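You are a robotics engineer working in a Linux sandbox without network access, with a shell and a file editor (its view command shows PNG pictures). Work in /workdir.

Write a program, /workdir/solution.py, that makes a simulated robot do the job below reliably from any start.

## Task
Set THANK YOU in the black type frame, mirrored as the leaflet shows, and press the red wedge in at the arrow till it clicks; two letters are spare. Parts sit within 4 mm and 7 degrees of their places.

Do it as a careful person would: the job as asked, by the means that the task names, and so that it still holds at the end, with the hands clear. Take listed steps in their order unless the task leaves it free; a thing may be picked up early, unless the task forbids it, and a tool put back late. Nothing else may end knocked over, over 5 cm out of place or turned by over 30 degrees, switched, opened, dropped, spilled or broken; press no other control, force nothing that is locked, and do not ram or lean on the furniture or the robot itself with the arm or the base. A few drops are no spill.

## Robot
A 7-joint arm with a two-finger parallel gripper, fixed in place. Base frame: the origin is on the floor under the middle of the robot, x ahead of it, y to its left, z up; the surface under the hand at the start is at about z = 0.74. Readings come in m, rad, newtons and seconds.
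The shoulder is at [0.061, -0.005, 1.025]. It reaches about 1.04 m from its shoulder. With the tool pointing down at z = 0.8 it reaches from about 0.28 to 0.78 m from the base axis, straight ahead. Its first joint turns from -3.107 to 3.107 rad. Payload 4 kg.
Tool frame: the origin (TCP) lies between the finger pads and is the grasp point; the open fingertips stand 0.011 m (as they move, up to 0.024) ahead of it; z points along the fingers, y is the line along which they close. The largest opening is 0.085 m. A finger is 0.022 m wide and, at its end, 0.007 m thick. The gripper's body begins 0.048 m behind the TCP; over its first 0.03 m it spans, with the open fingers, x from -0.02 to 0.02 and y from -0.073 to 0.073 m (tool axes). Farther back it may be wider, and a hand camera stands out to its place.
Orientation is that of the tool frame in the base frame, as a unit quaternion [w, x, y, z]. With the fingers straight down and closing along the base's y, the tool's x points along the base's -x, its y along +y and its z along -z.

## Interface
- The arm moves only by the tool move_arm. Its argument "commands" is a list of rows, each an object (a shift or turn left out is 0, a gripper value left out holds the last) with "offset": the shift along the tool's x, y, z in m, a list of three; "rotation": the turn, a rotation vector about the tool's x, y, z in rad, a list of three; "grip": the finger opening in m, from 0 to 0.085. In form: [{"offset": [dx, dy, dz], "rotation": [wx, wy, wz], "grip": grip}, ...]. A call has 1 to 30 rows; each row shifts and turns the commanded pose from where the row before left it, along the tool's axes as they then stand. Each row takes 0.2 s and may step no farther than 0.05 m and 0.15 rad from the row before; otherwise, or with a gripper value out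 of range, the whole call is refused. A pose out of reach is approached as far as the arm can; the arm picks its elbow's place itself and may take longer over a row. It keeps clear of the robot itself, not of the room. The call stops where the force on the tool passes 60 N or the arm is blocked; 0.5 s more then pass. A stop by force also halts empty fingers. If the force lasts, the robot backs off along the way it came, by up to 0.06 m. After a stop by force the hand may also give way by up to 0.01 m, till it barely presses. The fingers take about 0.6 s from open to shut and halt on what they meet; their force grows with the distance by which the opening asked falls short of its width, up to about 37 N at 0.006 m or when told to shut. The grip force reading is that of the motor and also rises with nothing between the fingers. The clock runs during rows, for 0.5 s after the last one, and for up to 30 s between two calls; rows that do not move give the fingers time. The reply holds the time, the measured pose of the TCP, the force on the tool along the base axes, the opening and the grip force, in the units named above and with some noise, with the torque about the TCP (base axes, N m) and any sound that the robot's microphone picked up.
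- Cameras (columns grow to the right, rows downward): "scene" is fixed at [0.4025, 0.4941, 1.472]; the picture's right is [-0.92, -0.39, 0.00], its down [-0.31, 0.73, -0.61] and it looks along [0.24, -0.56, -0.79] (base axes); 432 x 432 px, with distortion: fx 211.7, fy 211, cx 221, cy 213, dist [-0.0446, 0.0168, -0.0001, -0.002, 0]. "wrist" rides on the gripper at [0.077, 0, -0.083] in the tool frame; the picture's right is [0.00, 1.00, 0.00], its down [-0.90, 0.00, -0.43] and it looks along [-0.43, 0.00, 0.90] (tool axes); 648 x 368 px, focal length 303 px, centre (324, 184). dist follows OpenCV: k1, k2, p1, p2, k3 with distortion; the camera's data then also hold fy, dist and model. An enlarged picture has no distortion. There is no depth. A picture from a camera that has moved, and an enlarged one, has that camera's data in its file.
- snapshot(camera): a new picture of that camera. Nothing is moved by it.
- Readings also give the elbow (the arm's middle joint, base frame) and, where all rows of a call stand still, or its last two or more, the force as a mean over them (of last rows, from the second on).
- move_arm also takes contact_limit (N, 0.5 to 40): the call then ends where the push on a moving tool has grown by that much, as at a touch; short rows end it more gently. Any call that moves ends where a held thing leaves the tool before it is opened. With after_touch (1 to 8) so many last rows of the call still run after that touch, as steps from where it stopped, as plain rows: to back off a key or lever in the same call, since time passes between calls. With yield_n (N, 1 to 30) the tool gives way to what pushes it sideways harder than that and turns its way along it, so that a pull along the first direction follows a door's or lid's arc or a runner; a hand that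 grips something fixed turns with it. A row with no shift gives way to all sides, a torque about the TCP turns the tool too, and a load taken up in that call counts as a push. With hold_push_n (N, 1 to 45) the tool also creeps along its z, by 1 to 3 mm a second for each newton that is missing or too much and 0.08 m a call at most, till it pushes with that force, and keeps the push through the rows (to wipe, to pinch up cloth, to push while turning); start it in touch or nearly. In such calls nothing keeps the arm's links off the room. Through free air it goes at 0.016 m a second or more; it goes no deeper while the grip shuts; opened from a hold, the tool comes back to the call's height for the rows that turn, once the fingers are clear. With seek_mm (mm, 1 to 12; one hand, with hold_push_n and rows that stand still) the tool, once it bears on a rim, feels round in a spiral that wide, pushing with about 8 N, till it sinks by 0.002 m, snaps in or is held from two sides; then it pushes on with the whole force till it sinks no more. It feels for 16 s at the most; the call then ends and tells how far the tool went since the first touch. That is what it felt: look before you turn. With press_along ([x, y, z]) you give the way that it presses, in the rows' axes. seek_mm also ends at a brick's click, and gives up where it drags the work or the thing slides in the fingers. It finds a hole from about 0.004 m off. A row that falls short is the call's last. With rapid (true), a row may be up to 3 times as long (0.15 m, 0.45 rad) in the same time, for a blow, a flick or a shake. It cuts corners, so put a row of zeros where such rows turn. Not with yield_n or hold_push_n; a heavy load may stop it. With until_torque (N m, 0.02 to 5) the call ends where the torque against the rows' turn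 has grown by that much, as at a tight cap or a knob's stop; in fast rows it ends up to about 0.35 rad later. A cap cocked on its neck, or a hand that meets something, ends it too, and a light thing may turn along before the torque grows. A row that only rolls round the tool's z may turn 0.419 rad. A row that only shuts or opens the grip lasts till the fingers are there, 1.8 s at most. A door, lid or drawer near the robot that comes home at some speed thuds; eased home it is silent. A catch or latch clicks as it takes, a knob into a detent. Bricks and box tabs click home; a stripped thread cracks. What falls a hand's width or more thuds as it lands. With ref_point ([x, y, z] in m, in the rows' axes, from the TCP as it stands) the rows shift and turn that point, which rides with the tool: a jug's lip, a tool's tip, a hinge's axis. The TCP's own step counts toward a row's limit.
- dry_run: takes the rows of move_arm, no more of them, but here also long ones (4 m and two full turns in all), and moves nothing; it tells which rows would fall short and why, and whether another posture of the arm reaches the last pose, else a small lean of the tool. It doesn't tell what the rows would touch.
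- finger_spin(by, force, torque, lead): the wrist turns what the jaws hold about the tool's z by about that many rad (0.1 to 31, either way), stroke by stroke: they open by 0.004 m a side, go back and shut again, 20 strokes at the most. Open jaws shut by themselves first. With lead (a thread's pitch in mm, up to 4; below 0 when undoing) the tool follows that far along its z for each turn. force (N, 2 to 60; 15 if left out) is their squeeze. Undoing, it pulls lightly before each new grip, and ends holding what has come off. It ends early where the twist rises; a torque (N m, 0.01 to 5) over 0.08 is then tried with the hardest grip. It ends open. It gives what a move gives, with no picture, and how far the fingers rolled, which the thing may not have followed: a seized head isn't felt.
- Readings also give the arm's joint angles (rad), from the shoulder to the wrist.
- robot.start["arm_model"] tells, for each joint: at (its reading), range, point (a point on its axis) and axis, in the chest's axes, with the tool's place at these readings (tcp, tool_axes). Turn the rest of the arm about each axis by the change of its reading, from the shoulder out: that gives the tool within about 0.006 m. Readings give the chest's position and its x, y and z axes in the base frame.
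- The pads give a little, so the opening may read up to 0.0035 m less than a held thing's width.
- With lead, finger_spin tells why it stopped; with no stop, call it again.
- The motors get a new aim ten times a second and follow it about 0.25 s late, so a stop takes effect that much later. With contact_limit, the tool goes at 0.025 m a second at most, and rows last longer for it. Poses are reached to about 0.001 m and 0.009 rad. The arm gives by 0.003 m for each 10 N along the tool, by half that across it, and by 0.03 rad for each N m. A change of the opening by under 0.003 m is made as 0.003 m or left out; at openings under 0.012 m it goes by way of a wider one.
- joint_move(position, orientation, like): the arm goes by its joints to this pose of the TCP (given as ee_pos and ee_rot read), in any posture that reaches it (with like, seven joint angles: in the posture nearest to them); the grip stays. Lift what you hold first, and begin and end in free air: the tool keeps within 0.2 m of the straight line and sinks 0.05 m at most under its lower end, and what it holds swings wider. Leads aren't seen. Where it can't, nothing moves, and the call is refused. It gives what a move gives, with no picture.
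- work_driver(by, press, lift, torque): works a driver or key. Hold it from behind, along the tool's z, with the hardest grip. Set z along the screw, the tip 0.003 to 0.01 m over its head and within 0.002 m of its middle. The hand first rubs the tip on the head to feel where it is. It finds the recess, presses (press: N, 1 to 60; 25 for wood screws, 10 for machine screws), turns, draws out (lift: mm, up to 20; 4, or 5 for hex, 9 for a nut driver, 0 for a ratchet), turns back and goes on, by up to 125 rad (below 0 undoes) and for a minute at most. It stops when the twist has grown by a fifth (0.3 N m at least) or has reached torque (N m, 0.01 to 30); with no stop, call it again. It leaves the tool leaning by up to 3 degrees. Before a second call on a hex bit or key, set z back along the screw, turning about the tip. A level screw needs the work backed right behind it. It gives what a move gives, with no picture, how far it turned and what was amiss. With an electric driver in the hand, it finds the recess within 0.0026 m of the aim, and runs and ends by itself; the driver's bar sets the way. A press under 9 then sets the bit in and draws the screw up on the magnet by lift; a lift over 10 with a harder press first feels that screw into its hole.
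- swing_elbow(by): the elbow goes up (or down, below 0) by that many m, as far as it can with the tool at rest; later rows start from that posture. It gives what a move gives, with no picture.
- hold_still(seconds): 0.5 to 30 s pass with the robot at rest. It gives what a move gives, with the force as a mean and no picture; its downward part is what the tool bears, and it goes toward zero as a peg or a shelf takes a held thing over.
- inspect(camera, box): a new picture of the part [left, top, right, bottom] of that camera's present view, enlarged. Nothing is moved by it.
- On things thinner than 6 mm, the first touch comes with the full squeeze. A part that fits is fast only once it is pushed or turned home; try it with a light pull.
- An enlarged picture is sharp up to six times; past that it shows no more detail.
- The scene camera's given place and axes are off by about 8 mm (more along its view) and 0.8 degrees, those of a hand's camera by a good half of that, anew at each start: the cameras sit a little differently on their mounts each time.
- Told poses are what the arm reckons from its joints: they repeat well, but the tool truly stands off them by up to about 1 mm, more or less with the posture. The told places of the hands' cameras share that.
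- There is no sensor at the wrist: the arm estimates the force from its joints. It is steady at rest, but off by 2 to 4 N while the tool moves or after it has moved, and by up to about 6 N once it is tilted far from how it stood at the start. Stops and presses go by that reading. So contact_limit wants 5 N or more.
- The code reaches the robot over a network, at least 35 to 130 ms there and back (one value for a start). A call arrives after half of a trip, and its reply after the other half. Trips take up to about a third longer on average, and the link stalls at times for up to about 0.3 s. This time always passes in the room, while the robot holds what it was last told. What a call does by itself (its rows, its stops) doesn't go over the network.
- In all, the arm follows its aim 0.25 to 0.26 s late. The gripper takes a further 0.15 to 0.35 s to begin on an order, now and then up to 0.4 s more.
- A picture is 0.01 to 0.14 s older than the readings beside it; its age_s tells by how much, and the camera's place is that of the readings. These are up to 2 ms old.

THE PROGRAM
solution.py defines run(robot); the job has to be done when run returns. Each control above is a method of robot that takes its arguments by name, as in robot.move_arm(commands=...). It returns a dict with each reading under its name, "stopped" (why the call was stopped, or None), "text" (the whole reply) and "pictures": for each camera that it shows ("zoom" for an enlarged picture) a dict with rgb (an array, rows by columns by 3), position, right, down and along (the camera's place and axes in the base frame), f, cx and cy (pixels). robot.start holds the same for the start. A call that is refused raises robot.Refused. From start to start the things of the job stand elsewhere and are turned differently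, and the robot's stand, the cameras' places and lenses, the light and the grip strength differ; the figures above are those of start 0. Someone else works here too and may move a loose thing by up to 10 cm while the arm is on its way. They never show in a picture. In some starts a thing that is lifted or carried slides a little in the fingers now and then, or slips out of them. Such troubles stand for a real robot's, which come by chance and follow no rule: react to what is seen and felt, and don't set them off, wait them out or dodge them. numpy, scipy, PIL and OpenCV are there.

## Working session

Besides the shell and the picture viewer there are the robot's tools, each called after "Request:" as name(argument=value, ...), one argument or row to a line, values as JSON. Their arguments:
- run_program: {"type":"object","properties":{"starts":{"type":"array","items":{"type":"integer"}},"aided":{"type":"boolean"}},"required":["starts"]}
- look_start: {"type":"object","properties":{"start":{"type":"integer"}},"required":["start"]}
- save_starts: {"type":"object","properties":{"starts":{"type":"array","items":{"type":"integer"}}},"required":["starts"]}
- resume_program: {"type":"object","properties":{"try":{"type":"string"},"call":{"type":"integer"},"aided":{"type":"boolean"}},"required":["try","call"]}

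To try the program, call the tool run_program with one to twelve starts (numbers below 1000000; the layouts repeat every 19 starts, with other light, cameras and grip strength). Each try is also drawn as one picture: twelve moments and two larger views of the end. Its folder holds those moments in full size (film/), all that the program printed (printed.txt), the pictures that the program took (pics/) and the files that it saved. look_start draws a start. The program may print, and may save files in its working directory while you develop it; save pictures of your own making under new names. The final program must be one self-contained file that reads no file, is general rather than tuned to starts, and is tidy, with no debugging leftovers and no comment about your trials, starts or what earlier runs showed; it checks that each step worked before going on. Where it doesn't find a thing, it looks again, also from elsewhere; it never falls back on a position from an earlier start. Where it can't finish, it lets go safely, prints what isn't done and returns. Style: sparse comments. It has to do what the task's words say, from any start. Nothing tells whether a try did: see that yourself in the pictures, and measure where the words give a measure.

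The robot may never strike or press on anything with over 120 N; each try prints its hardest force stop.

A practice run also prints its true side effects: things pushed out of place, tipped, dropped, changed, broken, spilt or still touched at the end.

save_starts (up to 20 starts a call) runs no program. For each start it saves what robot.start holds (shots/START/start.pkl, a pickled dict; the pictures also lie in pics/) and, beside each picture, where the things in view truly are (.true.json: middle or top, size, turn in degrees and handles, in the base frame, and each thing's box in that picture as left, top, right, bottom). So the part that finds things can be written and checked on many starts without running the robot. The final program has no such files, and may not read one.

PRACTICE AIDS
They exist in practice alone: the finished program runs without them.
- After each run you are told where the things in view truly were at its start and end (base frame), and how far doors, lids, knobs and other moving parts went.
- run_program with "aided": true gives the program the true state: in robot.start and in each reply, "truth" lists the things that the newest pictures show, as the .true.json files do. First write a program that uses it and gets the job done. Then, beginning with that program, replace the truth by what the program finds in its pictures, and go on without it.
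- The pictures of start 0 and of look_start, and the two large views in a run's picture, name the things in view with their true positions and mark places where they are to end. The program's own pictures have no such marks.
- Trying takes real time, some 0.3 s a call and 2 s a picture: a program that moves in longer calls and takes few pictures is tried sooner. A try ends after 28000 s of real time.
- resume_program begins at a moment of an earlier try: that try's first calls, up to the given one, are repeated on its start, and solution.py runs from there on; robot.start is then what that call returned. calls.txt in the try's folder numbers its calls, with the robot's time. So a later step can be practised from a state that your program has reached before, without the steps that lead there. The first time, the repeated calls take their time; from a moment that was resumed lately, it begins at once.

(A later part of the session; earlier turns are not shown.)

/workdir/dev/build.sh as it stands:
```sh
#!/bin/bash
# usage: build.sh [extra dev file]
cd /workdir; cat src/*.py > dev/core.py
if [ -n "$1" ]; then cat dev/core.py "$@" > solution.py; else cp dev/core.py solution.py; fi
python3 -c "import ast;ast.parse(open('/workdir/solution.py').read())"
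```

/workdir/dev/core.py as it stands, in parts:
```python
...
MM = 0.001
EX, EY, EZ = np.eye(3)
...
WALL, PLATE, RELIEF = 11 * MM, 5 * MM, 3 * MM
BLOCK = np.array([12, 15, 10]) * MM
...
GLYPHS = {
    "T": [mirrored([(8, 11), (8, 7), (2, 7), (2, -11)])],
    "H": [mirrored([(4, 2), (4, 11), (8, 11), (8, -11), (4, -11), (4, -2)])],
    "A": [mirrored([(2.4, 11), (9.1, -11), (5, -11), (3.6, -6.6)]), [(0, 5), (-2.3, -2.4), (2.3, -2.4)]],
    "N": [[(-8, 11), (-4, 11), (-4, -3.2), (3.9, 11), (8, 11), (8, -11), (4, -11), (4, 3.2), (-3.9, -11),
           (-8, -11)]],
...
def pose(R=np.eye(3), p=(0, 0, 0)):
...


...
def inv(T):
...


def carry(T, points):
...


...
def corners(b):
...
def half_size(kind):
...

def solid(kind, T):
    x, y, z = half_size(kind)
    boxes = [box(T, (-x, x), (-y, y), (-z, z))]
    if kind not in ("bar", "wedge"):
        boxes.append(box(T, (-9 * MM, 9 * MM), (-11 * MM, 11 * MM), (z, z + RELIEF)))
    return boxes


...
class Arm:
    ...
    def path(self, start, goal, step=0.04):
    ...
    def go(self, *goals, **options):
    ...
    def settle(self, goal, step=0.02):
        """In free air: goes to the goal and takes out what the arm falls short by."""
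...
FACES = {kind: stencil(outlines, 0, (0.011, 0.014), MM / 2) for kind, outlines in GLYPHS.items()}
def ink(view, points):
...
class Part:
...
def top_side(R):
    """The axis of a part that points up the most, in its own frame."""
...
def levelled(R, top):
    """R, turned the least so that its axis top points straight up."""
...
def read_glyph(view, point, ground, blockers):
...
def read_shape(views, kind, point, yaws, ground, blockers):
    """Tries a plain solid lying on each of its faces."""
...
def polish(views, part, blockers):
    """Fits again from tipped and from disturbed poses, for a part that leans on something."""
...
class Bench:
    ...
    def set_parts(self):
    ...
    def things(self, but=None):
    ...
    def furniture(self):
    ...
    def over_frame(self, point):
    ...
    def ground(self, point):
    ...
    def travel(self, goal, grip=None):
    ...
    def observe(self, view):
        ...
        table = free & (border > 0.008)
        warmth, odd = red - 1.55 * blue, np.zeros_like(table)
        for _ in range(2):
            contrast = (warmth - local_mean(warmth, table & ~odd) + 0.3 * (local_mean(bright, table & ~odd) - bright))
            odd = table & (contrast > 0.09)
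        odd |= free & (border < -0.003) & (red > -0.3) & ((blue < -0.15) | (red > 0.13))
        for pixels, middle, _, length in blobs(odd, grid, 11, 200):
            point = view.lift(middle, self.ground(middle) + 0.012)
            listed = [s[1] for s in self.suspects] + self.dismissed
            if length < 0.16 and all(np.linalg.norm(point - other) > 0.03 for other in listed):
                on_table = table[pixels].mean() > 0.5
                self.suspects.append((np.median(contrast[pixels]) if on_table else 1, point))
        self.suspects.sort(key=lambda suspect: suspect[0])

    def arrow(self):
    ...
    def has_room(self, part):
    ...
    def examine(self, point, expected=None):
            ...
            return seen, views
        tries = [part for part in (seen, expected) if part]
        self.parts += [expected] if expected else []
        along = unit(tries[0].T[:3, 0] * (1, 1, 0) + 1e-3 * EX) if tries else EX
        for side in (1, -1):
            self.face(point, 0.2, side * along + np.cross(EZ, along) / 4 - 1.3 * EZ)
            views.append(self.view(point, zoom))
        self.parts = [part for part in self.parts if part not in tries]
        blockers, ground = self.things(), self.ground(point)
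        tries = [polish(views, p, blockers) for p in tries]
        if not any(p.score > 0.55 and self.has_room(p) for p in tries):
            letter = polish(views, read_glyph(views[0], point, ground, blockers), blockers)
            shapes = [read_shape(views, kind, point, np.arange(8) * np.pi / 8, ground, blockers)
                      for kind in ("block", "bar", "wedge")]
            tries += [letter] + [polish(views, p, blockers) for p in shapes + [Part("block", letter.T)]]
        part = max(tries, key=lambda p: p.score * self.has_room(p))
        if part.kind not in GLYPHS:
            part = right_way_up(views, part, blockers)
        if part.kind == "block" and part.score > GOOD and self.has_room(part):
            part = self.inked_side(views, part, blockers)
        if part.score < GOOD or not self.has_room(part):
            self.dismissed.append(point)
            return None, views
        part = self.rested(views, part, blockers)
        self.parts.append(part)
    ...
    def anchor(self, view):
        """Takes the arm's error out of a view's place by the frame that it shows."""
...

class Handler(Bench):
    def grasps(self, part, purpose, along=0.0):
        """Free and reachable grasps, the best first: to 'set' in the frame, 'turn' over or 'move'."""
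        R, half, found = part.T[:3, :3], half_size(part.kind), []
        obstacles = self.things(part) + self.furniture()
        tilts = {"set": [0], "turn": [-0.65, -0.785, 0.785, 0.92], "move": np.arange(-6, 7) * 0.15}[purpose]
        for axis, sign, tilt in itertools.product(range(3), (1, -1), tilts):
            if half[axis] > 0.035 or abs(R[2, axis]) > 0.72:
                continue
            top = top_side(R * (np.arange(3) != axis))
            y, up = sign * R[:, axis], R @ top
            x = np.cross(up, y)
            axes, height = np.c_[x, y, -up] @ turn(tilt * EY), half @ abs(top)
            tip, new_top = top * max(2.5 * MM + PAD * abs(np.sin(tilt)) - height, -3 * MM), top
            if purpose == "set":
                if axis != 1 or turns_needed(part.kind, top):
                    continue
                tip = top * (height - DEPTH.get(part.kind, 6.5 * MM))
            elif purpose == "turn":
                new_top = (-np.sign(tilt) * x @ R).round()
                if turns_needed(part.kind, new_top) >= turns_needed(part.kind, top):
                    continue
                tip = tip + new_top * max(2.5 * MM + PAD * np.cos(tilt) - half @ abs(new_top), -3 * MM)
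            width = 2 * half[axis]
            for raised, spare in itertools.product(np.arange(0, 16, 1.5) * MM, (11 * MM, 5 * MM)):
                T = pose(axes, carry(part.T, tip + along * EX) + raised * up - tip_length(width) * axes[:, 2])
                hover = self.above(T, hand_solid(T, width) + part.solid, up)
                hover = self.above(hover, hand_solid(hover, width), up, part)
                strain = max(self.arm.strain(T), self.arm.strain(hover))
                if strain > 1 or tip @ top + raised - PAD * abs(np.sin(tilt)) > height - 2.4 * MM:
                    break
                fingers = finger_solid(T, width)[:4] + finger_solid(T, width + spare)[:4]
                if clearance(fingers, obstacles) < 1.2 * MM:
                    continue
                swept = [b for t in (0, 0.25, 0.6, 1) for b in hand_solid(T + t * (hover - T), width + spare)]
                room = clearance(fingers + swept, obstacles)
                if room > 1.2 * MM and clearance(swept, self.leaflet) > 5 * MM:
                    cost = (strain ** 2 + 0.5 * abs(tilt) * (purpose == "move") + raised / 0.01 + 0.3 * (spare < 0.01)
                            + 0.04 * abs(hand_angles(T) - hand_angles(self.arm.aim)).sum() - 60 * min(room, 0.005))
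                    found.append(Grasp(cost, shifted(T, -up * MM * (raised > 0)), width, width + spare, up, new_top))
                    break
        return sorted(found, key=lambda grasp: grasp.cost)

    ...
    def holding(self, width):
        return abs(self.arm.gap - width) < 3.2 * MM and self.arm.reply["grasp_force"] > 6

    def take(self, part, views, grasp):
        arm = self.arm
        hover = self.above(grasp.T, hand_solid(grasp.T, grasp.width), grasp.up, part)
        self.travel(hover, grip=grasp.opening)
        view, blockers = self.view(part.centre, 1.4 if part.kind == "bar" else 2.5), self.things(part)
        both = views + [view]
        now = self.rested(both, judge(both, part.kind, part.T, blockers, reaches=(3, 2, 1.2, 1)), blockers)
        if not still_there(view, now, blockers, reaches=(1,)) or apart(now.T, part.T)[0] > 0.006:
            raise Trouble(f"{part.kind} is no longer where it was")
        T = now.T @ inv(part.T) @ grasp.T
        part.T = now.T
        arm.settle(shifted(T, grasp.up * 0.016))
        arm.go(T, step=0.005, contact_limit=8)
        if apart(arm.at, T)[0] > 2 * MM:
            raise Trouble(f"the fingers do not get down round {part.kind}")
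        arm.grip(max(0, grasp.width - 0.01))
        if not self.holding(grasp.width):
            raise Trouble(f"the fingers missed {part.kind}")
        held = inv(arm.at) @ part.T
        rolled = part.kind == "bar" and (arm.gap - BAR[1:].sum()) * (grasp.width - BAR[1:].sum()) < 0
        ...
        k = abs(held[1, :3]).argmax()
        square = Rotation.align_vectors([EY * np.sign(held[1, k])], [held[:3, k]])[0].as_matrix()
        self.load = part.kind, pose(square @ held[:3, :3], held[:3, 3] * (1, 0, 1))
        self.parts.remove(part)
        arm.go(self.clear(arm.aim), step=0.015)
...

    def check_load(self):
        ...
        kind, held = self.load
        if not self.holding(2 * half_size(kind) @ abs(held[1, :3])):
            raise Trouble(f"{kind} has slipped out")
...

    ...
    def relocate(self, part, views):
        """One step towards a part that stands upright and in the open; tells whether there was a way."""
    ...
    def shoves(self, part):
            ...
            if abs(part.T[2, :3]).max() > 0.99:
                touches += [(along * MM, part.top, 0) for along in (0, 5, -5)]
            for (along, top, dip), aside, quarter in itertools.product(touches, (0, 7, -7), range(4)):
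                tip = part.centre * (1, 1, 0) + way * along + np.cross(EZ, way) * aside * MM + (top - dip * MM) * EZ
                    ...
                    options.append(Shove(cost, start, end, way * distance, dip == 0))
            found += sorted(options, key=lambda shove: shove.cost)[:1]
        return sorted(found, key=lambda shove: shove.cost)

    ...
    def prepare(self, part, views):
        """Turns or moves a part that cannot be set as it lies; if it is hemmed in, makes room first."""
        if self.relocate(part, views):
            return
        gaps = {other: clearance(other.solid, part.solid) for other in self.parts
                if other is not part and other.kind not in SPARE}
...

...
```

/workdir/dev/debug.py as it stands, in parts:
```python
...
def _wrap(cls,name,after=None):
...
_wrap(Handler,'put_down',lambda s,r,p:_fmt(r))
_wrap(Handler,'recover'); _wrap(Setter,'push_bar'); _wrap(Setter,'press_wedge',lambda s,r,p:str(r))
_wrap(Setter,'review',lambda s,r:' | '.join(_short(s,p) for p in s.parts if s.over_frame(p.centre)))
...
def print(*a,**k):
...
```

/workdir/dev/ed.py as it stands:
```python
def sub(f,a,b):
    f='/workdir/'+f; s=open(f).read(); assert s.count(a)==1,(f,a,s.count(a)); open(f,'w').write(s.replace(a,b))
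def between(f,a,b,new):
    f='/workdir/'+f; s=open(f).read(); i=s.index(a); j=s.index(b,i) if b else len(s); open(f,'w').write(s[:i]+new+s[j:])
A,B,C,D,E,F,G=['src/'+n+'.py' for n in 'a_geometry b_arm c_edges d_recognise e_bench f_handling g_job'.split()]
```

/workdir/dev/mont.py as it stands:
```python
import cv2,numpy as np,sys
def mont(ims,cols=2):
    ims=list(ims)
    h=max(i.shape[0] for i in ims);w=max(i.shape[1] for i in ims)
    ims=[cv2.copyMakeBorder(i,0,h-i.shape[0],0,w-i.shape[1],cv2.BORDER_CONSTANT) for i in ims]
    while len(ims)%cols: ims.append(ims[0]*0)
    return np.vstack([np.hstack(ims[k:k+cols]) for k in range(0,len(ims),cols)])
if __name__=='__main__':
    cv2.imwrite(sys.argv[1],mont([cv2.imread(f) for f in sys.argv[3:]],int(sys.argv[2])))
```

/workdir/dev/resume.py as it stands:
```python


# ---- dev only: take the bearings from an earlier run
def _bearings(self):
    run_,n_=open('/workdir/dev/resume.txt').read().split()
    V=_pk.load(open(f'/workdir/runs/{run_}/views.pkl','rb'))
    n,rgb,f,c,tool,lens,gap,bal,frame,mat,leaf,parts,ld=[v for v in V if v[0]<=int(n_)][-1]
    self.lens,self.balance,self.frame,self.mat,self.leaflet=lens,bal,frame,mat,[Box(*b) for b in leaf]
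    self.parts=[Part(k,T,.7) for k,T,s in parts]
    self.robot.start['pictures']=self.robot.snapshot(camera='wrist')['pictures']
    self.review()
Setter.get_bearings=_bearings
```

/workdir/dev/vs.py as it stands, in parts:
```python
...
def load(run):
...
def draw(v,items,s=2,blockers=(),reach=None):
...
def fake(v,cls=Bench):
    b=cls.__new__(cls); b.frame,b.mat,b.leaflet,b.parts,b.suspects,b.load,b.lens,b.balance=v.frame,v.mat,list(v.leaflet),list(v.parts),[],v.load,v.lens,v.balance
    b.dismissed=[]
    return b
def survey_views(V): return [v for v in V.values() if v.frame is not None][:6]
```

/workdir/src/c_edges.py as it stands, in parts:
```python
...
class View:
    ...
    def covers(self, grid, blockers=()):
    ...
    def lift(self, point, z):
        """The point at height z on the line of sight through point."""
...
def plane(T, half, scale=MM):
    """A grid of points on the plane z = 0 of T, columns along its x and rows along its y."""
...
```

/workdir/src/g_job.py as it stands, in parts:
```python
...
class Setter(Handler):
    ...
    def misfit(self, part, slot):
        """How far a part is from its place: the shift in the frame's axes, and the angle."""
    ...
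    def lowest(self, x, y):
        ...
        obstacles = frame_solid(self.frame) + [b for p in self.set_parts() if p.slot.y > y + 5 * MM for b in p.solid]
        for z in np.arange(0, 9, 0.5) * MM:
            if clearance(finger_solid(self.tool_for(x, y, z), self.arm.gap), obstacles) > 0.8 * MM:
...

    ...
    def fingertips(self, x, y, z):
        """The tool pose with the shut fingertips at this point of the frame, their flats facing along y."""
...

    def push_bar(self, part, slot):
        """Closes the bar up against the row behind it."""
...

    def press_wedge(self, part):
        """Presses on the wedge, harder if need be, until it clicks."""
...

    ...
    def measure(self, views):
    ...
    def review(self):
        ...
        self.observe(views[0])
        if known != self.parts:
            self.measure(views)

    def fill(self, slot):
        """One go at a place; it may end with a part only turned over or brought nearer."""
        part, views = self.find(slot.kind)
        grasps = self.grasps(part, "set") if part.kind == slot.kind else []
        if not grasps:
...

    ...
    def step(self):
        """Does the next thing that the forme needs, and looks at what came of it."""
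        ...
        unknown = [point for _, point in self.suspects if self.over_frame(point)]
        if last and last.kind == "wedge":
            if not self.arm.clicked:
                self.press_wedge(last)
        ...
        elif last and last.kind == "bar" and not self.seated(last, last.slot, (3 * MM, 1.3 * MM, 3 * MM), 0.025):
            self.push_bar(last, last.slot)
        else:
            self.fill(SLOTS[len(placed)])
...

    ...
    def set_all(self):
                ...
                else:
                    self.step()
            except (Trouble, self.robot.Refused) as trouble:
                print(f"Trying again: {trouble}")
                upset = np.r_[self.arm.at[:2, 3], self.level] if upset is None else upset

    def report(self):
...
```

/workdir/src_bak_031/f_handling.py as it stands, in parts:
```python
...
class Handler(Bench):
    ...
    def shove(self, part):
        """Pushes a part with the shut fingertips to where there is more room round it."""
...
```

```bash
cd /workdir/dev; cat > t_m.py <<'EOF'
from vs import *
import sys
ims=[]
for a in sys.argv[1:]:
    run,ns=a.split(':'); V=load(run)
    for n in ns.split(','):
        k=min(V,key=lambda k:abs(k-int(n))); ims.append(cv2.resize(draw(V[k],[],s=1),(648,368)))
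ims+= [np.zeros_like(ims[0])]*(len(ims)%2)
cv2.imwrite('/workdir/v/t.png',np.vstack([np.hstack(ims[k:k+2]) for k in range(0,len(ims),2)]))
EOF
python3 t_m.py 036_start46:437,441,445,448 036_start50:419,422; cd ..; cat src/d_recognise.py | sed -n 1,200p
```

```text
# ---------------------------------------------------------------- recognition

REDNESS = {"block": (-0.35, 0.15), "bar": (0.04, 0.5), "wedge": (0.45, 9)}
GOOD = 0.42
SQUARE_TURNS = Rotation.create_group("O").as_matrix().round()


def white_balance(rgb):
    """Gains that give the mat its usual green."""
    pixels = rgb.reshape(-1, 3) + 4.0
    green = pixels[(pixels[:, 1] > 1.35 * pixels[:, 0]) & (pixels[:, 1] > 40)]
    if len(green) < 2000:
        return np.ones(3)
    return np.exp([-0.58, 0, -0.16]) / np.median(green / green[:, 1:2], axis=0)


def stencil(outlines, angle, half, scale):
    """Outlines in mm, turned and drawn on the grid that plane() gives."""
    w, h = (2 * round(v / scale) + 1 for v in half)
    image = np.zeros((4 * h, 4 * w), np.uint8)
    spin = turn(angle * EZ)[:2, :2]
    shapes = [(np.array(o) @ spin.T * MM / scale * 4 + [2 * w - 0.5, 2 * h - 0.5]) for o in outlines]
    cv2.fillPoly(image, [s.round().astype(np.int32) for s in shapes], 255)
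    return cv2.resize(image, (w, h), interpolation=cv2.INTER_AREA).astype(np.float32) / 255


def rectangle(half):
    return [(x * half[0] / MM, y * half[1] / MM) for x, y in ((1, 1), (1, -1), (-1, -1), (-1, 1))]


TURNED_GLYPHS = [(kind, a, stencil(outlines, a, (0.016, 0.016), MM)) for kind, outlines in GLYPHS.items()
                 for a in np.radians(np.arange(0, 180 if kind in SAME_UPSIDE_DOWN else 360, 10))]
FACES = {kind: stencil(outlines, 0, (0.011, 0.014), MM / 2) for kind, outlines in GLYPHS.items()}


def ink(view, points):
    return np.clip((view.tones(points)[0] - 0.08) / 0.25, 0, 1).astype(np.float32)


def skin(kind, T, view, blockers):
    """The visible points of a grid over the part's faces."""
    half, points = half_size(kind), []
    for axis, sign in itertools.product(range(3), (-1, 1)):
        if sign * unit(view.eye - T[:3, 3]) @ T[:3, axis] > 0.25:
            spans = [[sign] if k == axis else np.linspace(-0.75, 0.75, 5) for k in range(3)]
            points += itertools.product(*spans)
    points = carry(T, np.array(points) * half)
    return points[view.sees(points, blockers)]


def faces(view, T):
    return unit(view.eye - T[:3, 3]) @ T[:3, 2] > 0.3


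def likeness(views, kind, T, blockers):
    """How well the colours bear out a part in this pose, from 0 to 1."""
    marks = []
    for view in views:
        if kind in GLYPHS:
            grid = plane(T @ pose(p=(0, 0, BLOCK[2] + RELIEF * 0.6)), (0.011, 0.014), MM / 2)
            seen = view.covers(grid, blockers)
            if seen.mean() > 0.6 and faces(view, T):
                a, b = ink(view, grid)[seen], FACES[kind][seen]
                marks.append(max(0, np.mean((a - a.mean()) * (b - b.mean())) / (a.std() * b.std() + 0.01)))
        else:
            red = view.tones(skin(kind, T, view, blockers))[0]
            if len(red) > 10:
                marks.append(np.mean((red > REDNESS[kind][0]) & (red < REDNESS[kind][1])))
    return np.mean(marks) if marks else 0.0


class Part:
    def __init__(self, kind, T, score=0.0):
        self.kind, self.T, self.score = kind, T, score
        self.slot = None

    @property
    def centre(self):
        return self.T[:3, 3]

    @property
    def solid(self):
        return solid(self.kind, self.T)

    @property
    def top(self):
        return max(corners(b)[:, 2].max() for b in self.solid)


def judge(views, kind, T, blockers, **options):
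    T, found = fit(views, kind, T, blockers, **options)
    return Part(kind, T, found * likeness(views, kind, T, blockers))


def apparent(views, part):
    """A letter whose face is turned away looks like a plain block."""
    return "block" if part.kind in GLYPHS and not any(faces(view, part.T) for view in views) else part.kind


def still_there(view, part, blockers, **options):
    return judge([view], apparent([view], part), part.T, blockers, **options).score > 0.3


def best(parts):
    return max(parts, key=lambda part: part.score)


def rise(kind, R):
    """Height of a part's centre over what it rests on."""
    return -min(corners(b)[:, 2].min() for b in solid(kind, pose(R)))


def top_side(R):
    """The axis of a part that points up the most, in its own frame."""
    k = abs(R[2, :3]).argmax()
    return np.eye(3)[k] * np.sign(R[2, k])


def levelled(R, top):
    """R, turned the least so that its axis top points straight up."""
    return Rotation.align_vectors([EZ], [R[:3, :3] @ top])[0].as_matrix() @ R[:3, :3]


def read_glyph(view, point, ground, blockers):
    grid = plane(pose(p=view.lift(point, ground + 2 * BLOCK[2] + RELIEF)), (0.024, 0.024))
    patch, guesses = ink(view, grid), {}
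    for kind, angle, template in TURNED_GLYPHS:
        _, mark, _, (x, y) = cv2.minMaxLoc(cv2.matchTemplate(patch, template, cv2.TM_CCOEFF_NORMED))
        if mark > guesses.get(kind, (-1,))[0]:
            guesses[kind] = mark, kind, pose(turn(angle * EZ), grid[y + 16, x + 16] - (BLOCK[2] + RELIEF) * EZ)
    ranked = sorted(guesses.values(), key=lambda g: -g[0])[:3]
    return best(judge([view], kind, T, blockers, reaches=(2.5, 2, 1.5, 1.2, 1)) for _, kind, T in ranked)


def read_shape(views, kind, point, yaws, ground, blockers):
    """Tries a plain solid lying on each of its faces."""
    lying = {"bar": ((0, 0, 0), (1, 0, 0)), "wedge": ((0, 0, 0), (1, 0, 0), (-1, 0, 0), (2, 0, 0), (0, 1, 0)),
             "block": ((2, 0, 0), (1, 0, 0), (0, 1, 0))}[kind]
    tried = []
    for quarter, yaw in itertools.product(lying, yaws):
        R = turn(yaw * EZ) @ turn(np.array(quarter) * np.pi / 2)
        T = pose(R, views[0].lift(point, ground + rise(kind, R)))
        tried.append(judge(views, kind, T, blockers, reaches=(7, 5, 3, 2), give=FLAT))
    tried.sort(key=lambda part: -part.score)
    return best(judge(views, kind, part.T, blockers, reaches=(6, 4, 3, 2, 1.2, 1)) for part in tried[:4])


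def polish(views, part, blockers):
    """Fits again from tipped and from disturbed poses, for a part that leans on something."""
    def refit(T):
        return judge(views, part.kind, T, blockers, reaches=(6, 4, 3, 2, 1.2, 1))

    part = judge(views, part.kind, part.T, blockers)
    if part.score < 0.7:
        part = best([part] + [refit(part.T @ pose(turn(s * axis))) for axis in np.eye(3) for s in (-0.5, 0.5)])
    for step in np.random.default_rng(0).normal(size=(20, 6)) * ([3 * MM] * 3 + [0.25] * 3):
        if part.score < 0.7:
            part = best([part, refit(nudged(part.T, step))])
    return part


def right_way_up(views, part, blockers):
    """Chooses among the turns of a bar, wedge or blank block that look nearly alike."""
    turns = [R for R in SQUARE_TURNS if R[0, 0] == 1]
    if part.kind == "block":
        turns = {tuple(abs(R).ravel()): R for R in SQUARE_TURNS}.values()
    same, *others = (judge(views, part.kind, part.T @ pose(R), blockers, reaches=(3, 2, 1.5, 1, 0.8))
                     for R in (np.eye(3), *turns))
    return best(others) if best(others).score > same.score + 0.02 else same


def blobs(mask, grid, opening, least):
    """Pixels, middle, direction and length of each patch of a mask."""
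    kernel = cv2.getStructuringElement(cv2.MORPH_ELLIPSE, (opening, opening))
    count, labels, stats, _ = cv2.connectedComponentsWithStats(
        cv2.morphologyEx(mask.astype(np.uint8), cv2.MORPH_OPEN, kernel))
    for i in range(1, count):
        if stats[i, cv2.CC_STAT_AREA] >= least:
            pixels = labels == i
            points = grid[pixels]
            axes = np.linalg.eigh(np.cov(points.T))[1]
            lo, hi = np.percentile(points @ axes, [1, 99], axis=0)
            yield pixels, axes @ (lo + hi) / 2, heading(axes[:, 2]), (hi - lo)[2]


def local_mean(values, mask, sigma=25):
    blurred = cv2.GaussianBlur(np.dstack([values * mask, mask]).astype(np.float32), (0, 0), sigma)
    return blurred[..., 0] / (blurred[..., 1] + 1e-6)


def paper_share(views, points):
    """For each point, the share of the views of it in which it looks like white paper."""
    seen, paper = np.array([view.sees(points) for view in views]), []
    for view in views:
        red, blue, bright = view.tones(points)
        paper.append((abs(red) < 0.15) & (blue > -0.13) & (bright > 4))
    return (seen & paper).sum(0) / np.maximum(seen.sum(0), 1)


def spot_frame(view, grid):
```

View /workdir/v/t.png

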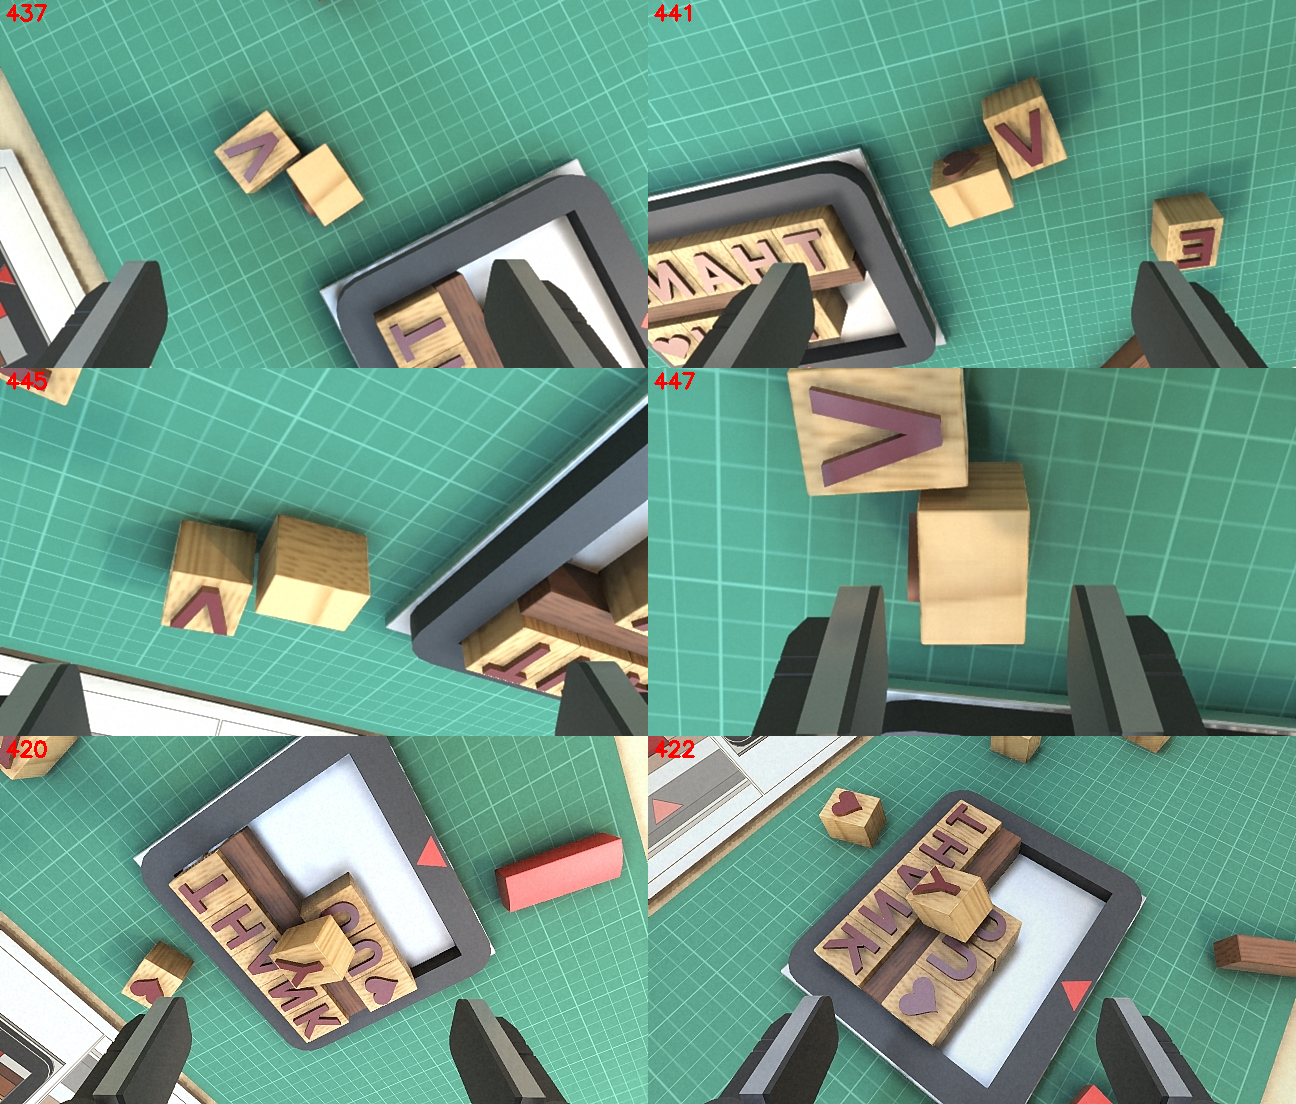

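```bash
cd /workdir/dev; grep -n "def lift" -A5 ../src/c_edges.py; grep -n "def covers" -A6 ../src/c_edges.py; cat > t_over.py <<'EOF'
import os
from vs import *
from multiprocessing import Pool
def overlaid(self, views):
    points = []
    for view, part in itertools.product(views, self.set_parts()):
        if part.kind in GLYPHS:
            grid = plane(part.T @ pose(p=(BLOCK[2] + RELIEF) * EZ), (0.011, 0.014), MM / 2)
            bare = (FACES[part.kind] > 0.9) & (ink(view, grid) < 0.05) & view.covers(grid, self.things(part))
            bare = cv2.erode(bare.astype(np.uint8), np.ones((5, 5))) > 0
            points += [view.lift(point, self.frame[2, 3] + 0.033) for point in grid[bare]]
    return points
def job(run):
    raw=pickle.load(open(f'/workdir/runs/{run}/views.pkl','rb')); V=load(run); f0=raw[0][2]
    idx=[i for i in range(len(raw)-2) if abs(raw[i][2]/f0-1.2)<.03 and abs(raw[i+1][2]/f0-1.2)<.03 and abs(raw[i+2][2]/f0-1.2)>.03]
    out=[]
    for i in idx:
        views=[V[raw[i][0]],V[raw[i+1][0]]]; b=fake(V[raw[i+2][0]],Setter); b.parts=[Part(k,T,.7) for k,T,s in raw[i+2][11]]
        for p,(k,T,s) in zip(b.parts,raw[i+2][11]): p.slot=s or None
        for v in views: b.anchor(v)
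        pts=overlaid(b,views)
        if len(pts)>20: out.append(f"{raw[i+1][0]}:{len(pts)}@{(carry(inv(b.frame),np.mean(pts,0))[:2]*1000).round()}")
    return run,len(idx),out
if __name__=='__main__':
    with Pool(2) as P:
        for r in P.imap(job,[d for d in sorted(os.listdir('/workdir/runs')) if d[:3] in sys.argv[1:]]): print(r[0],r[1],*r[2][:9])
EOF
time python3 t_over.py 030 036
```

```text
50:    def lift(self, point, z):
51-        """The point at height z on the line of sight through point."""
52-        return self.eye + (point - self.eye) * (z - self.eye[2]) / (point[2] - self.eye[2])
53-
54-
55-def plane(T, half, scale=MM):
45:    def covers(self, grid, blockers=()):
46-        coarse = grid[::3, ::3]
47-        seen = self.sees(coarse.reshape(-1, 3), blockers).reshape(coarse.shape[:2])
48-        return seen.repeat(3, 0).repeat(3, 1)[:grid.shape[0], :grid.shape[1]]
49-
50-    def lift(self, point, z):
51-        """The point at height z on the line of sight through point."""
030_start100 36
030_start101 16
030_start102 16
030_start103 18
030_start104 20
030_start105 29
030_start106 23
030_start107 17
030_start108 23
030_start109 15
030_start110 21
030_start111 16
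036_start40 40
036_start43 28
036_start45 29
036_start46 31
036_start50 15 422:215@[-4. -2.]
036_start52 34 357:132@[-38.  -6.]
036_start54 19
036_start56 25
real	0m26.557s
user	0m43.918s
sys	0m4.588s
```

```bash
cd /workdir/dev; cat > t_over2.py <<'EOF'
from t_over import *
import time
for run,n in (('036_start50',422),('036_start52',357)):
    raw=pickle.load(open(f'/workdir/runs/{run}/views.pkl','rb')); V=load(run)
    i=[k for k,r in enumerate(raw) if r[0]==n][0]-1
    views=[V[raw[i][0]],V[raw[i+1][0]]]; b=fake(V[raw[i+2][0]],Setter); b.parts=[Part(k,T,.7) for k,T,s in raw[i+2][11]]
    for p,(k,T,s) in zip(b.parts,raw[i+2][11]): p.slot=s or None
    for v in views: b.anchor(v)
    for vs in (views[:1],views[1:],views):
        p=carry(inv(b.frame),np.array(overlaid(b,vs)))*1000; print(len(p),p.mean(0),p.min(0),p.max(0))
    pts=np.array(overlaid(b,views)); c=(pts.min(0)+pts.max(0))/2
    views=views+[V[raw[i+2][0]]]
    for c in (c,pts.mean(0)):
        t=time.time(); bl=b.things(); g=b.frame[2,3]+.021
        letter = polish(views, read_glyph(views[0], c, g, bl), bl)
        sh=polish(views,read_shape(views,'block',c,np.arange(8)*np.pi/8,g,bl),bl)
        for q in (letter,sh,polish(views,Part('block',letter.T),bl)): print(q.kind,carry(inv(b.frame),q.centre)*1000,q.T[2,:3],round(q.score,2),b.has_room(q))
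        print(time.time()-t)
EOF
python3 t_over2.py;  grep -v "  tip" ../runs/036_start52/log.txt | awk '{n=substr($1,2)+0} n>=348&&n<=385' | cut -c1-200
```

```text
117 [-3.7  -2.47 33.  ] [-14.07  -7.58  32.99] [ 8.46 27.36 33.  ]
98 [-4.28 -1.51 33.  ] [-10.55  -7.69  33.  ] [ 1.69 27.27 33.  ]
215 [-3.97 -2.04 33.  ] [-14.07  -7.69  32.99] [ 8.46 27.36 33.  ]
T [-4.95 10.32 31.33] [-0.01 -0.43  0.9 ] 0.42 True
block [-4.96 10.31 31.32] [ 0.01 -0.43 -0.9 ] 0.7 True
block [-4.96 10.3  31.32] [-0.01 -0.43  0.9 ] 0.7 True
10.48315715789795
U [-0.29 -7.59 10.23] [-0.01 -0.    1.  ] 0.36 False
block [-5.27 -2.52 31.49] [ 0.02  0.46 -0.89] 0.3 False
block [-0.29 -7.59 10.18] [-0.02 -0.    1.  ] 0.61 False
9.15019965171814
132 [-37.59  -6.27  33.  ] [-40.37 -10.49  33.  ] [-34.72  -2.96  33.01]
[348] DROP Y [-30.49  -3.31  72.41]
[350]   EXC fill 'practice drop') [0.03 0.48 0.73] [-2.4, -0.5, 0.4] 20.0 0.0
[350] PRINT Trying again: practice drop
[352] recover  (0.0s)
[357] review K | N | A | H | T | ba | he d(-1.0 -0.3 0.4) a0 s0.49 | STRAY O@[607.35 -36.76 765.52] top[0 0 1] yaw91 tilt0 s0.66 (4.6s)
[361] examine Y [ 0.61 -0.01  0.79] -> Y@[612.73 -12.03 788.95] top[0 0 1] yaw-63 tilt1 s0.90 nv1 (0.8s)
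[370] take Y@[613.14 -11.56 789.54] top[0 0 1] yaw-63 tilt2 s0.90 ang [-63.   1.  -0.] w30 o41 gap30.0 strain0.00 (0.1s)
[378] put_down Y@[ 541.44 -154.5   760.83] top[0 0 1] yaw-90 tilt0 s0.00 (0.1s)
[382] review K | N | A | H | T | ba | he | O d(1.5 -1.2 0.2) a1 s0.83 | U (7.3s)
[384] examine Y [ 0.54 -0.15  0.76] -> Y@[ 540.91 -154.39  760.22] top[0 0 1] yaw-90 tilt0 s0.87 nv1 (0.7s)Traceback (most recent call last):
  File "/workdir/dev/t_over2.py", line 10, in <module>
    p=carry(inv(b.frame),np.array(overlaid(b,vs)))*1000; print(len(p),p.mean(0),p.min(0),p.max(0))
      ~~~~~^^^^^^^^^^^^^^^^^^^^^^^^^^^^^^^^^^^^^^^
  File "/workdir/dev/core.py", line 92, in carry
    return np.asarray(points) @ T[:3, :3].T + T[:3, 3]
           ~~~~~~~~~~~~~~~~~~~^~~~~~~~~~~~~
ValueError: matmul: Input operand 1 has a mismatch in its core dimension 0, with gufunc signature (n?,k),(k,m?)->(n?,m?) (size 3 is different from 0)
```

```bash
cd /workdir; rm -rf src_bak_036; cp -r src src_bak_036; cat > /tmp/e8.py <<'EOF'
import sys; sys.path.insert(0,'/workdir/dev')
from ed import *
# relief in the grip
sub(A,'''def solid(kind, T):
''','''def envelope(kind):
    """Middle and half sizes of a part together with its raised letter."""
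    middle = RELIEF / 2 * EZ * (kind not in ("bar", "wedge"))
    return middle, half_size(kind) + middle


def solid(kind, T):
''')
sub(F,'''        obstacles = self.things(part) + self.furniture()
        tilts =''','''        (middle, extent), obstacles = envelope(part.kind), self.things(part) + self.furniture()
        tilts =''')
sub(F,'''            width = 2 * half[axis]
''','''            width, tip = 2 * extent[axis], tip + middle * (axis == 2)
''')
sub(F,'''< 3.2 * MM and self.arm.reply''','''< 3.6 * MM and self.arm.reply''')
sub(F,'''        square = Rotation.align_vectors([EY * np.sign(held[1, k])], [held[:3, k]])[0].as_matrix()
        self.load = part.kind, pose(square @ held[:3, :3], held[:3, 3] * (1, 0, 1))
''','''        R = Rotation.align_vectors([EY * np.sign(held[1, k])], [held[:3, k]])[0].as_matrix() @ held[:3, :3]
        self.load = part.kind, pose(R, held[:3, 3] * (1, 0, 1) - EY * (R[1] @ envelope(part.kind)[0]))
''')
sub(F,'self.holding(2 * half_size(kind) @ abs(held[1, :3]))','self.holding(2 * envelope(kind)[1] @ abs(held[1, :3]))')
# drag height
sub(F,'''                touches += [(along * MM, part.top, 0) for along in (0, 5, -5)]
''','''                flat = Part(part.kind, pose(levelled(part.T, top_side(part.T)), part.centre))
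                touches += [(along * MM, flat.top, 0) for along in (0, 5, -5)]
''')
# vary after repeated failures
sub(F,'''class Handler(Bench):
''','''class Handler(Bench):
    def __init__(self, robot):
        super().__init__(robot)
        self.setbacks = 0       # steps that have failed in a row
        self.dice = np.random.default_rng(0)

    @property
    def stuck(self):
        return self.setbacks % 4 == 3

    def ranked(self, options):
        """The best first; the more often a step has failed, the more the order is shuffled."""
        return sorted(options, key=lambda option: option.cost + 0.3 * max(0, self.setbacks - 1) * self.dice.random())

''')
sub(F,'return sorted(found, key=lambda grasp: grasp.cost)','return self.ranked(found)')
sub(F,'''            found += sorted(options, key=lambda shove: shove.cost)[:1]
        return sorted(found, key=lambda shove: shove.cost)''','''            found += self.ranked(options)[:1]
        return self.ranked(found)''')
sub(F,'''        if self.relocate(part, views):
            return
        gaps''','''        if not self.stuck and self.relocate(part, views):
            return
        gaps''')
sub(G,'if part.kind == slot.kind else []','if part.kind == slot.kind and not self.stuck else []')
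sub(G,'''                    self.step()
            except (Trouble, self.robot.Refused) as trouble:
''','''                    self.step()
                    self.setbacks = 0
            except (Trouble, self.robot.Refused) as trouble:
                self.setbacks += 1
''')
# closing up blocks
sub(G,'np.arange(0, 9, 0.5) * MM','np.arange(0, 10.5, 0.5) * MM')
between(G,'    def push_bar','    def press_wedge','''    def close_up(self, part):
        """Pushes a bar or a block against what is behind it."""
        arm, (kind, x, y), z = self.arm, part.slot, WALL + 1.3 * MM
        finger = 7 * MM if kind == "bar" else 13 * MM
        start = carry(inv(self.frame), corners(part.solid[0]))[:, 1].min() - finger - 3 * MM
        end = y - half_size(kind)[1] - finger
        self.travel(self.fingertips(x, start, 0.04), grip=0)
        arm.settle(self.fingertips(x, start, 0.028))
        arm.go(self.fingertips(x, start, z), step=0.004, contact_limit=8)
        arm.go(self.fingertips(x, end + 2.5 * MM, z), step=0.002, pause=1)
        arm.go(self.fingertips(x, end - 2 * MM, z), self.fingertips(x, end - 2 * MM, 0.04), step=0.01)

''')
sub(G,'''        if last and last.kind == "wedge":
''','''        jutting = [part for part in placed if part.slot.y == last.slot.y and self.misfit(part, part.slot)[0][1] < -2 * MM]
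        if last and last.kind == "wedge":
''')
sub(G,'''            self.push_bar(last, last.slot)
''','''            self.close_up(last)
        elif jutting and self.setbacks and not strays:
            self.close_up(jutting[0])
''')
sub('dev/debug.py',"_wrap(Setter,'push_bar')","_wrap(Setter,'close_up',lambda s,r,p:p.kind)")
# things lying on the type
sub(E,'''        blockers, ground = self.things(), self.ground(point)
        tries = [polish(views, p, blockers) for p in tries]
        if not any(p.score > 0.55 and self.has_room(p) for p in tries):
            letter = polish(views, read_glyph(views[0], point, ground, blockers), blockers)
            shapes = [read_shape(views, kind, point, np.arange(8) * np.pi / 8, ground, blockers)
                      for kind in ("block", "bar", "wedge")]
            tries += [letter] + [polish(views, p, blockers) for p in shapes + [Part("block", letter.T)]]
''','''        blockers, ground = self.things(), self.ground(point)
        tries = [polish(views, p, blockers) for p in tries]
        searches = [(point, ground, ("block", "bar", "wedge"))]
        if self.over_frame(point) and point[2] > ground + 0.028:
            searches[:0] = [(point + 0.01 * way, ground + 0.021, ("block",)) for way in (0, EX, -EX, EY, -EY)]
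        for search in searches:
            if not any(p.score > 0.55 and self.has_room(p) for p in tries):
                tries += readings(views, *search, blockers)
''')
sub(D,'''def right_way_up(''','''def readings(views, point, ground, kinds, blockers):
    """What an unknown thing at this point might be: a letter, or a plain solid of one of these kinds."""
    letter = polish(views, read_glyph(views[0], point, ground, blockers), blockers)
    shapes = [read_shape(views, kind, point, np.arange(8) * np.pi / 8, ground, blockers) for kind in kinds]
    return [letter] + [polish(views, part, blockers) for part in shapes + [Part("block", letter.T)]]


def right_way_up(''')
sub(E,'''            listed = [s[1] for s in self.suspects] + self.dismissed
            if length < 0.16 and all(np.linalg.norm(point - other) > 0.03 for other in listed):
                on_table = table[pixels].mean() > 0.5
                self.suspects.append((np.median(contrast[pixels]) if on_table else 1, point))
        self.suspects.sort(key=lambda suspect: suspect[0])
''','''            if length < 0.16:
                self.suspect(point, np.median(contrast[pixels]) if table[pixels].mean() > 0.5 else 1)

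    def suspect(self, point, mark):
        """Notes a place that is worth a closer look."""
        if all(np.linalg.norm(point - other) > 0.03 for other in [s[1] for s in self.suspects] + self.dismissed):
            self.suspects = sorted(self.suspects + [(mark, point)], key=lambda suspect: suspect[0])

    def check_ink(self, views):
        """Where letters that are set do not show, a block may have fallen on top of them."""
        points = []
        for view, part in itertools.product(views, [part for part in self.set_parts() if part.kind in GLYPHS]):
            grid = plane(part.T @ pose(p=(BLOCK[2] + RELIEF) * EZ), (0.011, 0.014), MM / 2)
            bare = (FACES[part.kind] > 0.9) & (ink(view, grid) < 0.05) & view.covers(grid, self.things(part))
            bare = cv2.erode(bare.astype(np.uint8), np.ones((5, 5))) > 0
            points += [view.lift(point, self.frame[2, 3] + 0.033) for point in grid[bare]]
        if len(points) > 20:
            self.suspect((np.min(points, axis=0) + np.max(points, axis=0)) / 2, 1)
''')
sub(G,'''        if known != self.parts:
            self.measure(views)
''','''        if known != self.parts:
            self.measure(views)
        self.check_ink(views)
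''')
EOF
python3 /tmp/e8.py; awk 'length>120{print FILENAME": "FNR}' src/*.py; grep -n "def step" -A26 src/g_job.py
```

```text
src/g_job.py: 210
204:    def step(self):
205-        """Does the next thing that the forme needs, and looks at what came of it."""
206-        placed = sorted(self.set_parts(), key=lambda part: SLOTS.index(part.slot))
207-        last = placed[-1] if placed else None
208-        strays = [part for part in self.parts if not part.slot and self.over_frame(part.centre)]
209-        unknown = [point for _, point in self.suspects if self.over_frame(point)]
210-        jutting = [part for part in placed if part.slot.y == last.slot.y and self.misfit(part, part.slot)[0][1] < -2 * MM]
211-        if last and last.kind == "wedge":
212-            if not self.arm.clicked:
213-                self.press_wedge(last)
214-        elif unknown:
215-            self.suspects = [suspect for suspect in self.suspects if suspect[1] is not unknown[0]]
216-            self.dismissed.append(unknown[0])
217-            self.examine(unknown[0])
218-        elif len(strays) > 1 or strays and strays[0].kind != SLOTS[len(placed)].kind:
219-            self.clear_out(max(strays, key=lambda part: part.centre[2] + 0.1 * self.in_frame(part)[0, 3]))
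220-        elif last and last.kind == "bar" and not self.seated(last, last.slot, (3 * MM, 1.3 * MM, 3 * MM), 0.025):
221-            self.close_up(last)
222-        elif jutting and self.setbacks and not strays:
223-            self.close_up(jutting[0])
224-        else:
225-            self.fill(SLOTS[len(placed)])
226-        self.review()
227-
228-    def done(self):
229-        placed = self.set_parts()
230-        return len(placed) == len(SLOTS) and self.arm.clicked and all(self.seated(p, p.slot) for p in placed)
```

```bash
cd /workdir; cat > /tmp/e9.py <<'EOF'
import sys; sys.path.insert(0,'/workdir/dev')
from ed import *
sub(G,'''        jutting = [part for part in placed if part.slot.y == last.slot.y and self.misfit(part, part.slot)[0][1] < -2 * MM]
''','''        jutting = [p for p in placed if p.slot.y == last.slot.y and self.misfit(p, p.slot)[0][1] < -2 * MM]
''')
sub(G,'elif jutting and self.setbacks and not strays:','elif jutting and not strays and self.setbacks % 4 == 1:')
sub('dev/vs.py','    b.dismissed=[]\n','    b.dismissed=[]; b.setbacks=0; b.dice=np.random.default_rng(0)\n')
EOF
python3 /tmp/e9.py; awk 'length>120{print FILENAME": "FNR}' src/*.py; dev/build.sh dev/debug.py dev/resume.py; echo "036_start50 416" > dev/resume.txt
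```

```text
(no output)
```

Request:
resume_program(
  try="036_start50",
  call=418,
  aided=true,
)

```text
start 50: the program ran to its end; ended at 1217 s after 232 calls; force stops 0; side effects: none; picture: runs/037_start50/film.png
truly, at the start (base frame, m): letter t type block middle [0.63, -0.159, 0.762], turned -25.0 degrees; letter h type block middle [0.729, 0.062, 0.762], turned -177.0 degrees; letter a type block middle [0.751, -0.267, 0.762], turned -165.0 degrees; letter n type block middle [0.744, 0.285, 0.762], turned -67.0 degrees; letter k type block middle [0.731, -0.2, 0.762], turned -30.0 degrees; heart type block middle [0.721, -0.053, 0.762], turned -71.0 degrees; letter y type block middle [0.713, 0.11, 0.762], turned -79.0 degrees; letter o type block middle [0.761, -0.34, 0.762], turned -81.0 degrees; letter u type block middle [0.603, 0.312, 0.762], turned 68.0 degrees; heart type block middle [0.66, 0.1, 0.762], turned -93.0 degrees; spacing bar middle [0.436, 0.2, 0.754], turned 64.0 degrees; spacing bar middle [0.45, -0.131, 0.757], turned -148.0 degrees; red locking wedge middle [0.501, 0.013, 0.757], turned -11.0 degrees
truly, at the end (base frame, m): letter t type block middle [0.652, -0.082, 0.767], turned -90.0 degrees; letter h type block middle [0.652, -0.058, 0.767], turned -90.0 degrees; letter a type block middle [0.652, -0.034, 0.767], turned -90.0 degrees; letter n type block middle [0.652, -0.01, 0.767], turned -90.0 degrees; letter k type block middle [0.652, 0.014, 0.767], turned -90.0 degrees; heart type block middle [0.608, -0.082, 0.767], turned -90.0 degrees; letter y type block middle [0.608, -0.058, 0.767], turned -90.0 degrees; letter o type block middle [0.608, -0.034, 0.767], turned 90.0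 degrees; letter u type block middle [0.608, -0.01, 0.767], turned -90.0 degrees; heart type block middle [0.608, 0.014, 0.767], turned -90.0 degrees; spacing bar middle [0.63, -0.034, 0.763], turned 90.0 degrees; spacing bar middle [0.586, -0.034, 0.763], turned 90.0 degrees; red locking wedge middle [0.571, -0.035, 0.766], turned -90.0 degrees; black type frame middle [0.615, -0.035, 0.758], turned -90.0 degrees; green project board middle [0.615, -0.035, 0.745], turned -90.0 degrees; letter v type block middle [0.68, -0.18, 0.762], turned -85.0 degrees
THANK YOU is set and the wedge has clicked in.
```

```bash
cd /workdir; grep -v "  tip" runs/037_start50/log.txt | sed 's/K | N | A | H | T | /R1 /' | cut -c1-170 | head -16; echo "036_start46 421" > dev/resume.txt
```

```text
[5] review K | N | A d(-0.7 0.0 0.1) a0 s0.35 | H | T | ba | he | U | O d(-0.4 -0.6 0.3) a1 s0.36 (3.3s)
[12] examine None [ 0.62 -0.03  0.79] -> Y@[625.56 -29.19 786.79] top[0 0 1] yaw-90 tilt26 s0.66 nv3 (11.8s)
[19] review R1 ba | he | U | O | STRAY Y@[625.52 -29.25 786.5 ] top[0 0 1] yaw-90 tilt25 s0.65 (5.4s)
[25] examine Y [ 0.63 -0.03  0.79] -> Y@[625.34 -29.05 786.58] top[0 0 1] yaw-90 tilt26 s0.62 nv3 (4.1s)
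[33] take Y@[625.34 -29.09 786.56] top[0 0 1] yaw-90 tilt25 s0.62 ang [ 0. -8. -0.] w24 o35 gap24.1 strain0.00 (0.2s)
[41] put_down Y@[ 541.14 -154.4   760.64] top[0 0 1] yaw-30 tilt0 s0.00 (0.1s)
[48] review R1 ba | he | U | O (5.7s)
[50] examine Y [ 0.54 -0.15  0.76] -> Y@[ 540.49 -153.5   760.12] top[0 0 1] yaw-30 tilt0 s0.90 nv1 (0.9s)
[58] take Y@[ 540.42 -153.48  760.12] top[0 0 1] yaw-30 tilt0 s0.90 ang [-30.  -0.   0.] w30 o41 gap29.9 strain0.00 (0.2s)
[72] review R1 ba | he | U | O | Y (4.6s)
[75] examine heart [ 0.72 -0.05  0.76] -> heart@[721.05 -52.21 760.12] top[0 0 1] yaw-71 tilt0 s0.92 nv1 (0.9s)
[81] take heart@[721.18 -51.97 760.12] top[0 0 1] yaw-71 tilt0 s0.92 ang [-71.  -0.  -0.] w30 o41 gap29.9 strain0.03 (0.1s)
[95] review R1 ba | he | U | O | Y | he (4.9s)
[102] examine bar [ 0.45 -0.13  0.75] -> bar@[ 450.43 -130.25  757.74] top[0 0 1] yaw-148 tilt10 s0.74 nv3 (2.9s)
[108] take bar@[ 450.43 -130.21  757.8 ] top[0 0 1] yaw-148 tilt10 s0.74 ang [-149.    0.    6.] w14 o25 gap13.9 strain0.42 (0.2s)
[111]   load CHANGED [0.42 0.12 1.96] [-0.   0.9  0. ]
```

Request:
resume_program(
  try="036_start46",
  call=421,
  aided=true,
)

```text
start 46: the program ran to its end; ended at 1330 s after 284 calls; force stops 0; side effects: none; picture: runs/038_start46/film.png
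truly, at the start (base frame, m): letter t type block middle [0.765, 0.059, 0.762], turned 175.0 degrees; letter h type block middle [0.747, 0.105, 0.762], turned 90.0 degrees; letter a type block middle [0.68, -0.341, 0.762], turned 143.0 degrees; letter n type block middle [0.633, 0.284, 0.762], turned 107.0 degrees; letter k type block middle [0.65, 0.179, 0.762], turned -69.0 degrees; heart type block middle [0.739, -0.018, 0.762], turned -58.0 degrees; letter y type block middle [0.726, 0.185, 0.762], turned 164.0 degrees; letter o type block middle [0.568, -0.355, 0.762], turned -86.0 degrees; letter u type block middle [0.697, 0.315, 0.762], turned -135.0 degrees; heart type block middle [0.753, -0.192, 0.762], turned 161.0 degrees; spacing bar middle [0.488, -0.109, 0.758], turned -90.0 degrees; spacing bar middle [0.456, -0.305, 0.758], turned 163.0 degrees; red locking wedge middle [0.432, -0.034, 0.752], turned -164.0 degrees; black type frame middle [0.615, -0.035, 0.758], turned -90.0 degrees; green project board middle [0.615, -0.035, 0.745], turned -90.0 degrees; letter v type block middle [0.68, -0.18, 0.762], turned -85.0 degrees
truly, at the end (base frame, m): letter t type block middle [0.652, -0.082, 0.767], turned -90.0 degrees; letter h type block middle [0.652, -0.058, 0.767], turned 90.0 degrees; letter a type block middle [0.652, -0.034, 0.767], turned -90.0 degrees; letter n type block middle [0.652, -0.01, 0.767], turned 90.0 degrees; letter k type block middle [0.652, 0.014, 0.767], turned -90.0 degrees; heart type block middle [0.608, 0.014, 0.767], turned -90.0 degrees; letter y type block middle [0.608, -0.058, 0.767], turned -90.0 degrees; letter o type block middle [0.608, -0.034, 0.767], turned -90.0 degrees; letter u type block middle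 [0.608, -0.01, 0.767], turned -90.0 degrees; heart type block middle [0.608, -0.082, 0.767], turned -90.0 degrees; spacing bar middle [0.63, -0.034, 0.763], turned -90.0 degrees; spacing bar middle [0.586, -0.034, 0.763], turned 90.0 degrees; red locking wedge middle [0.571, -0.035, 0.766], turned 90.0 degrees; black type frame middle [0.615, -0.035, 0.758], turned -90.0 degrees; green project board middle [0.615, -0.035, 0.745], turned -90.0 degrees; letter v type block middle [0.68, -0.184, 0.762], turned -79.0 degrees
THANK YOU is set and the wedge has clicked in.
```

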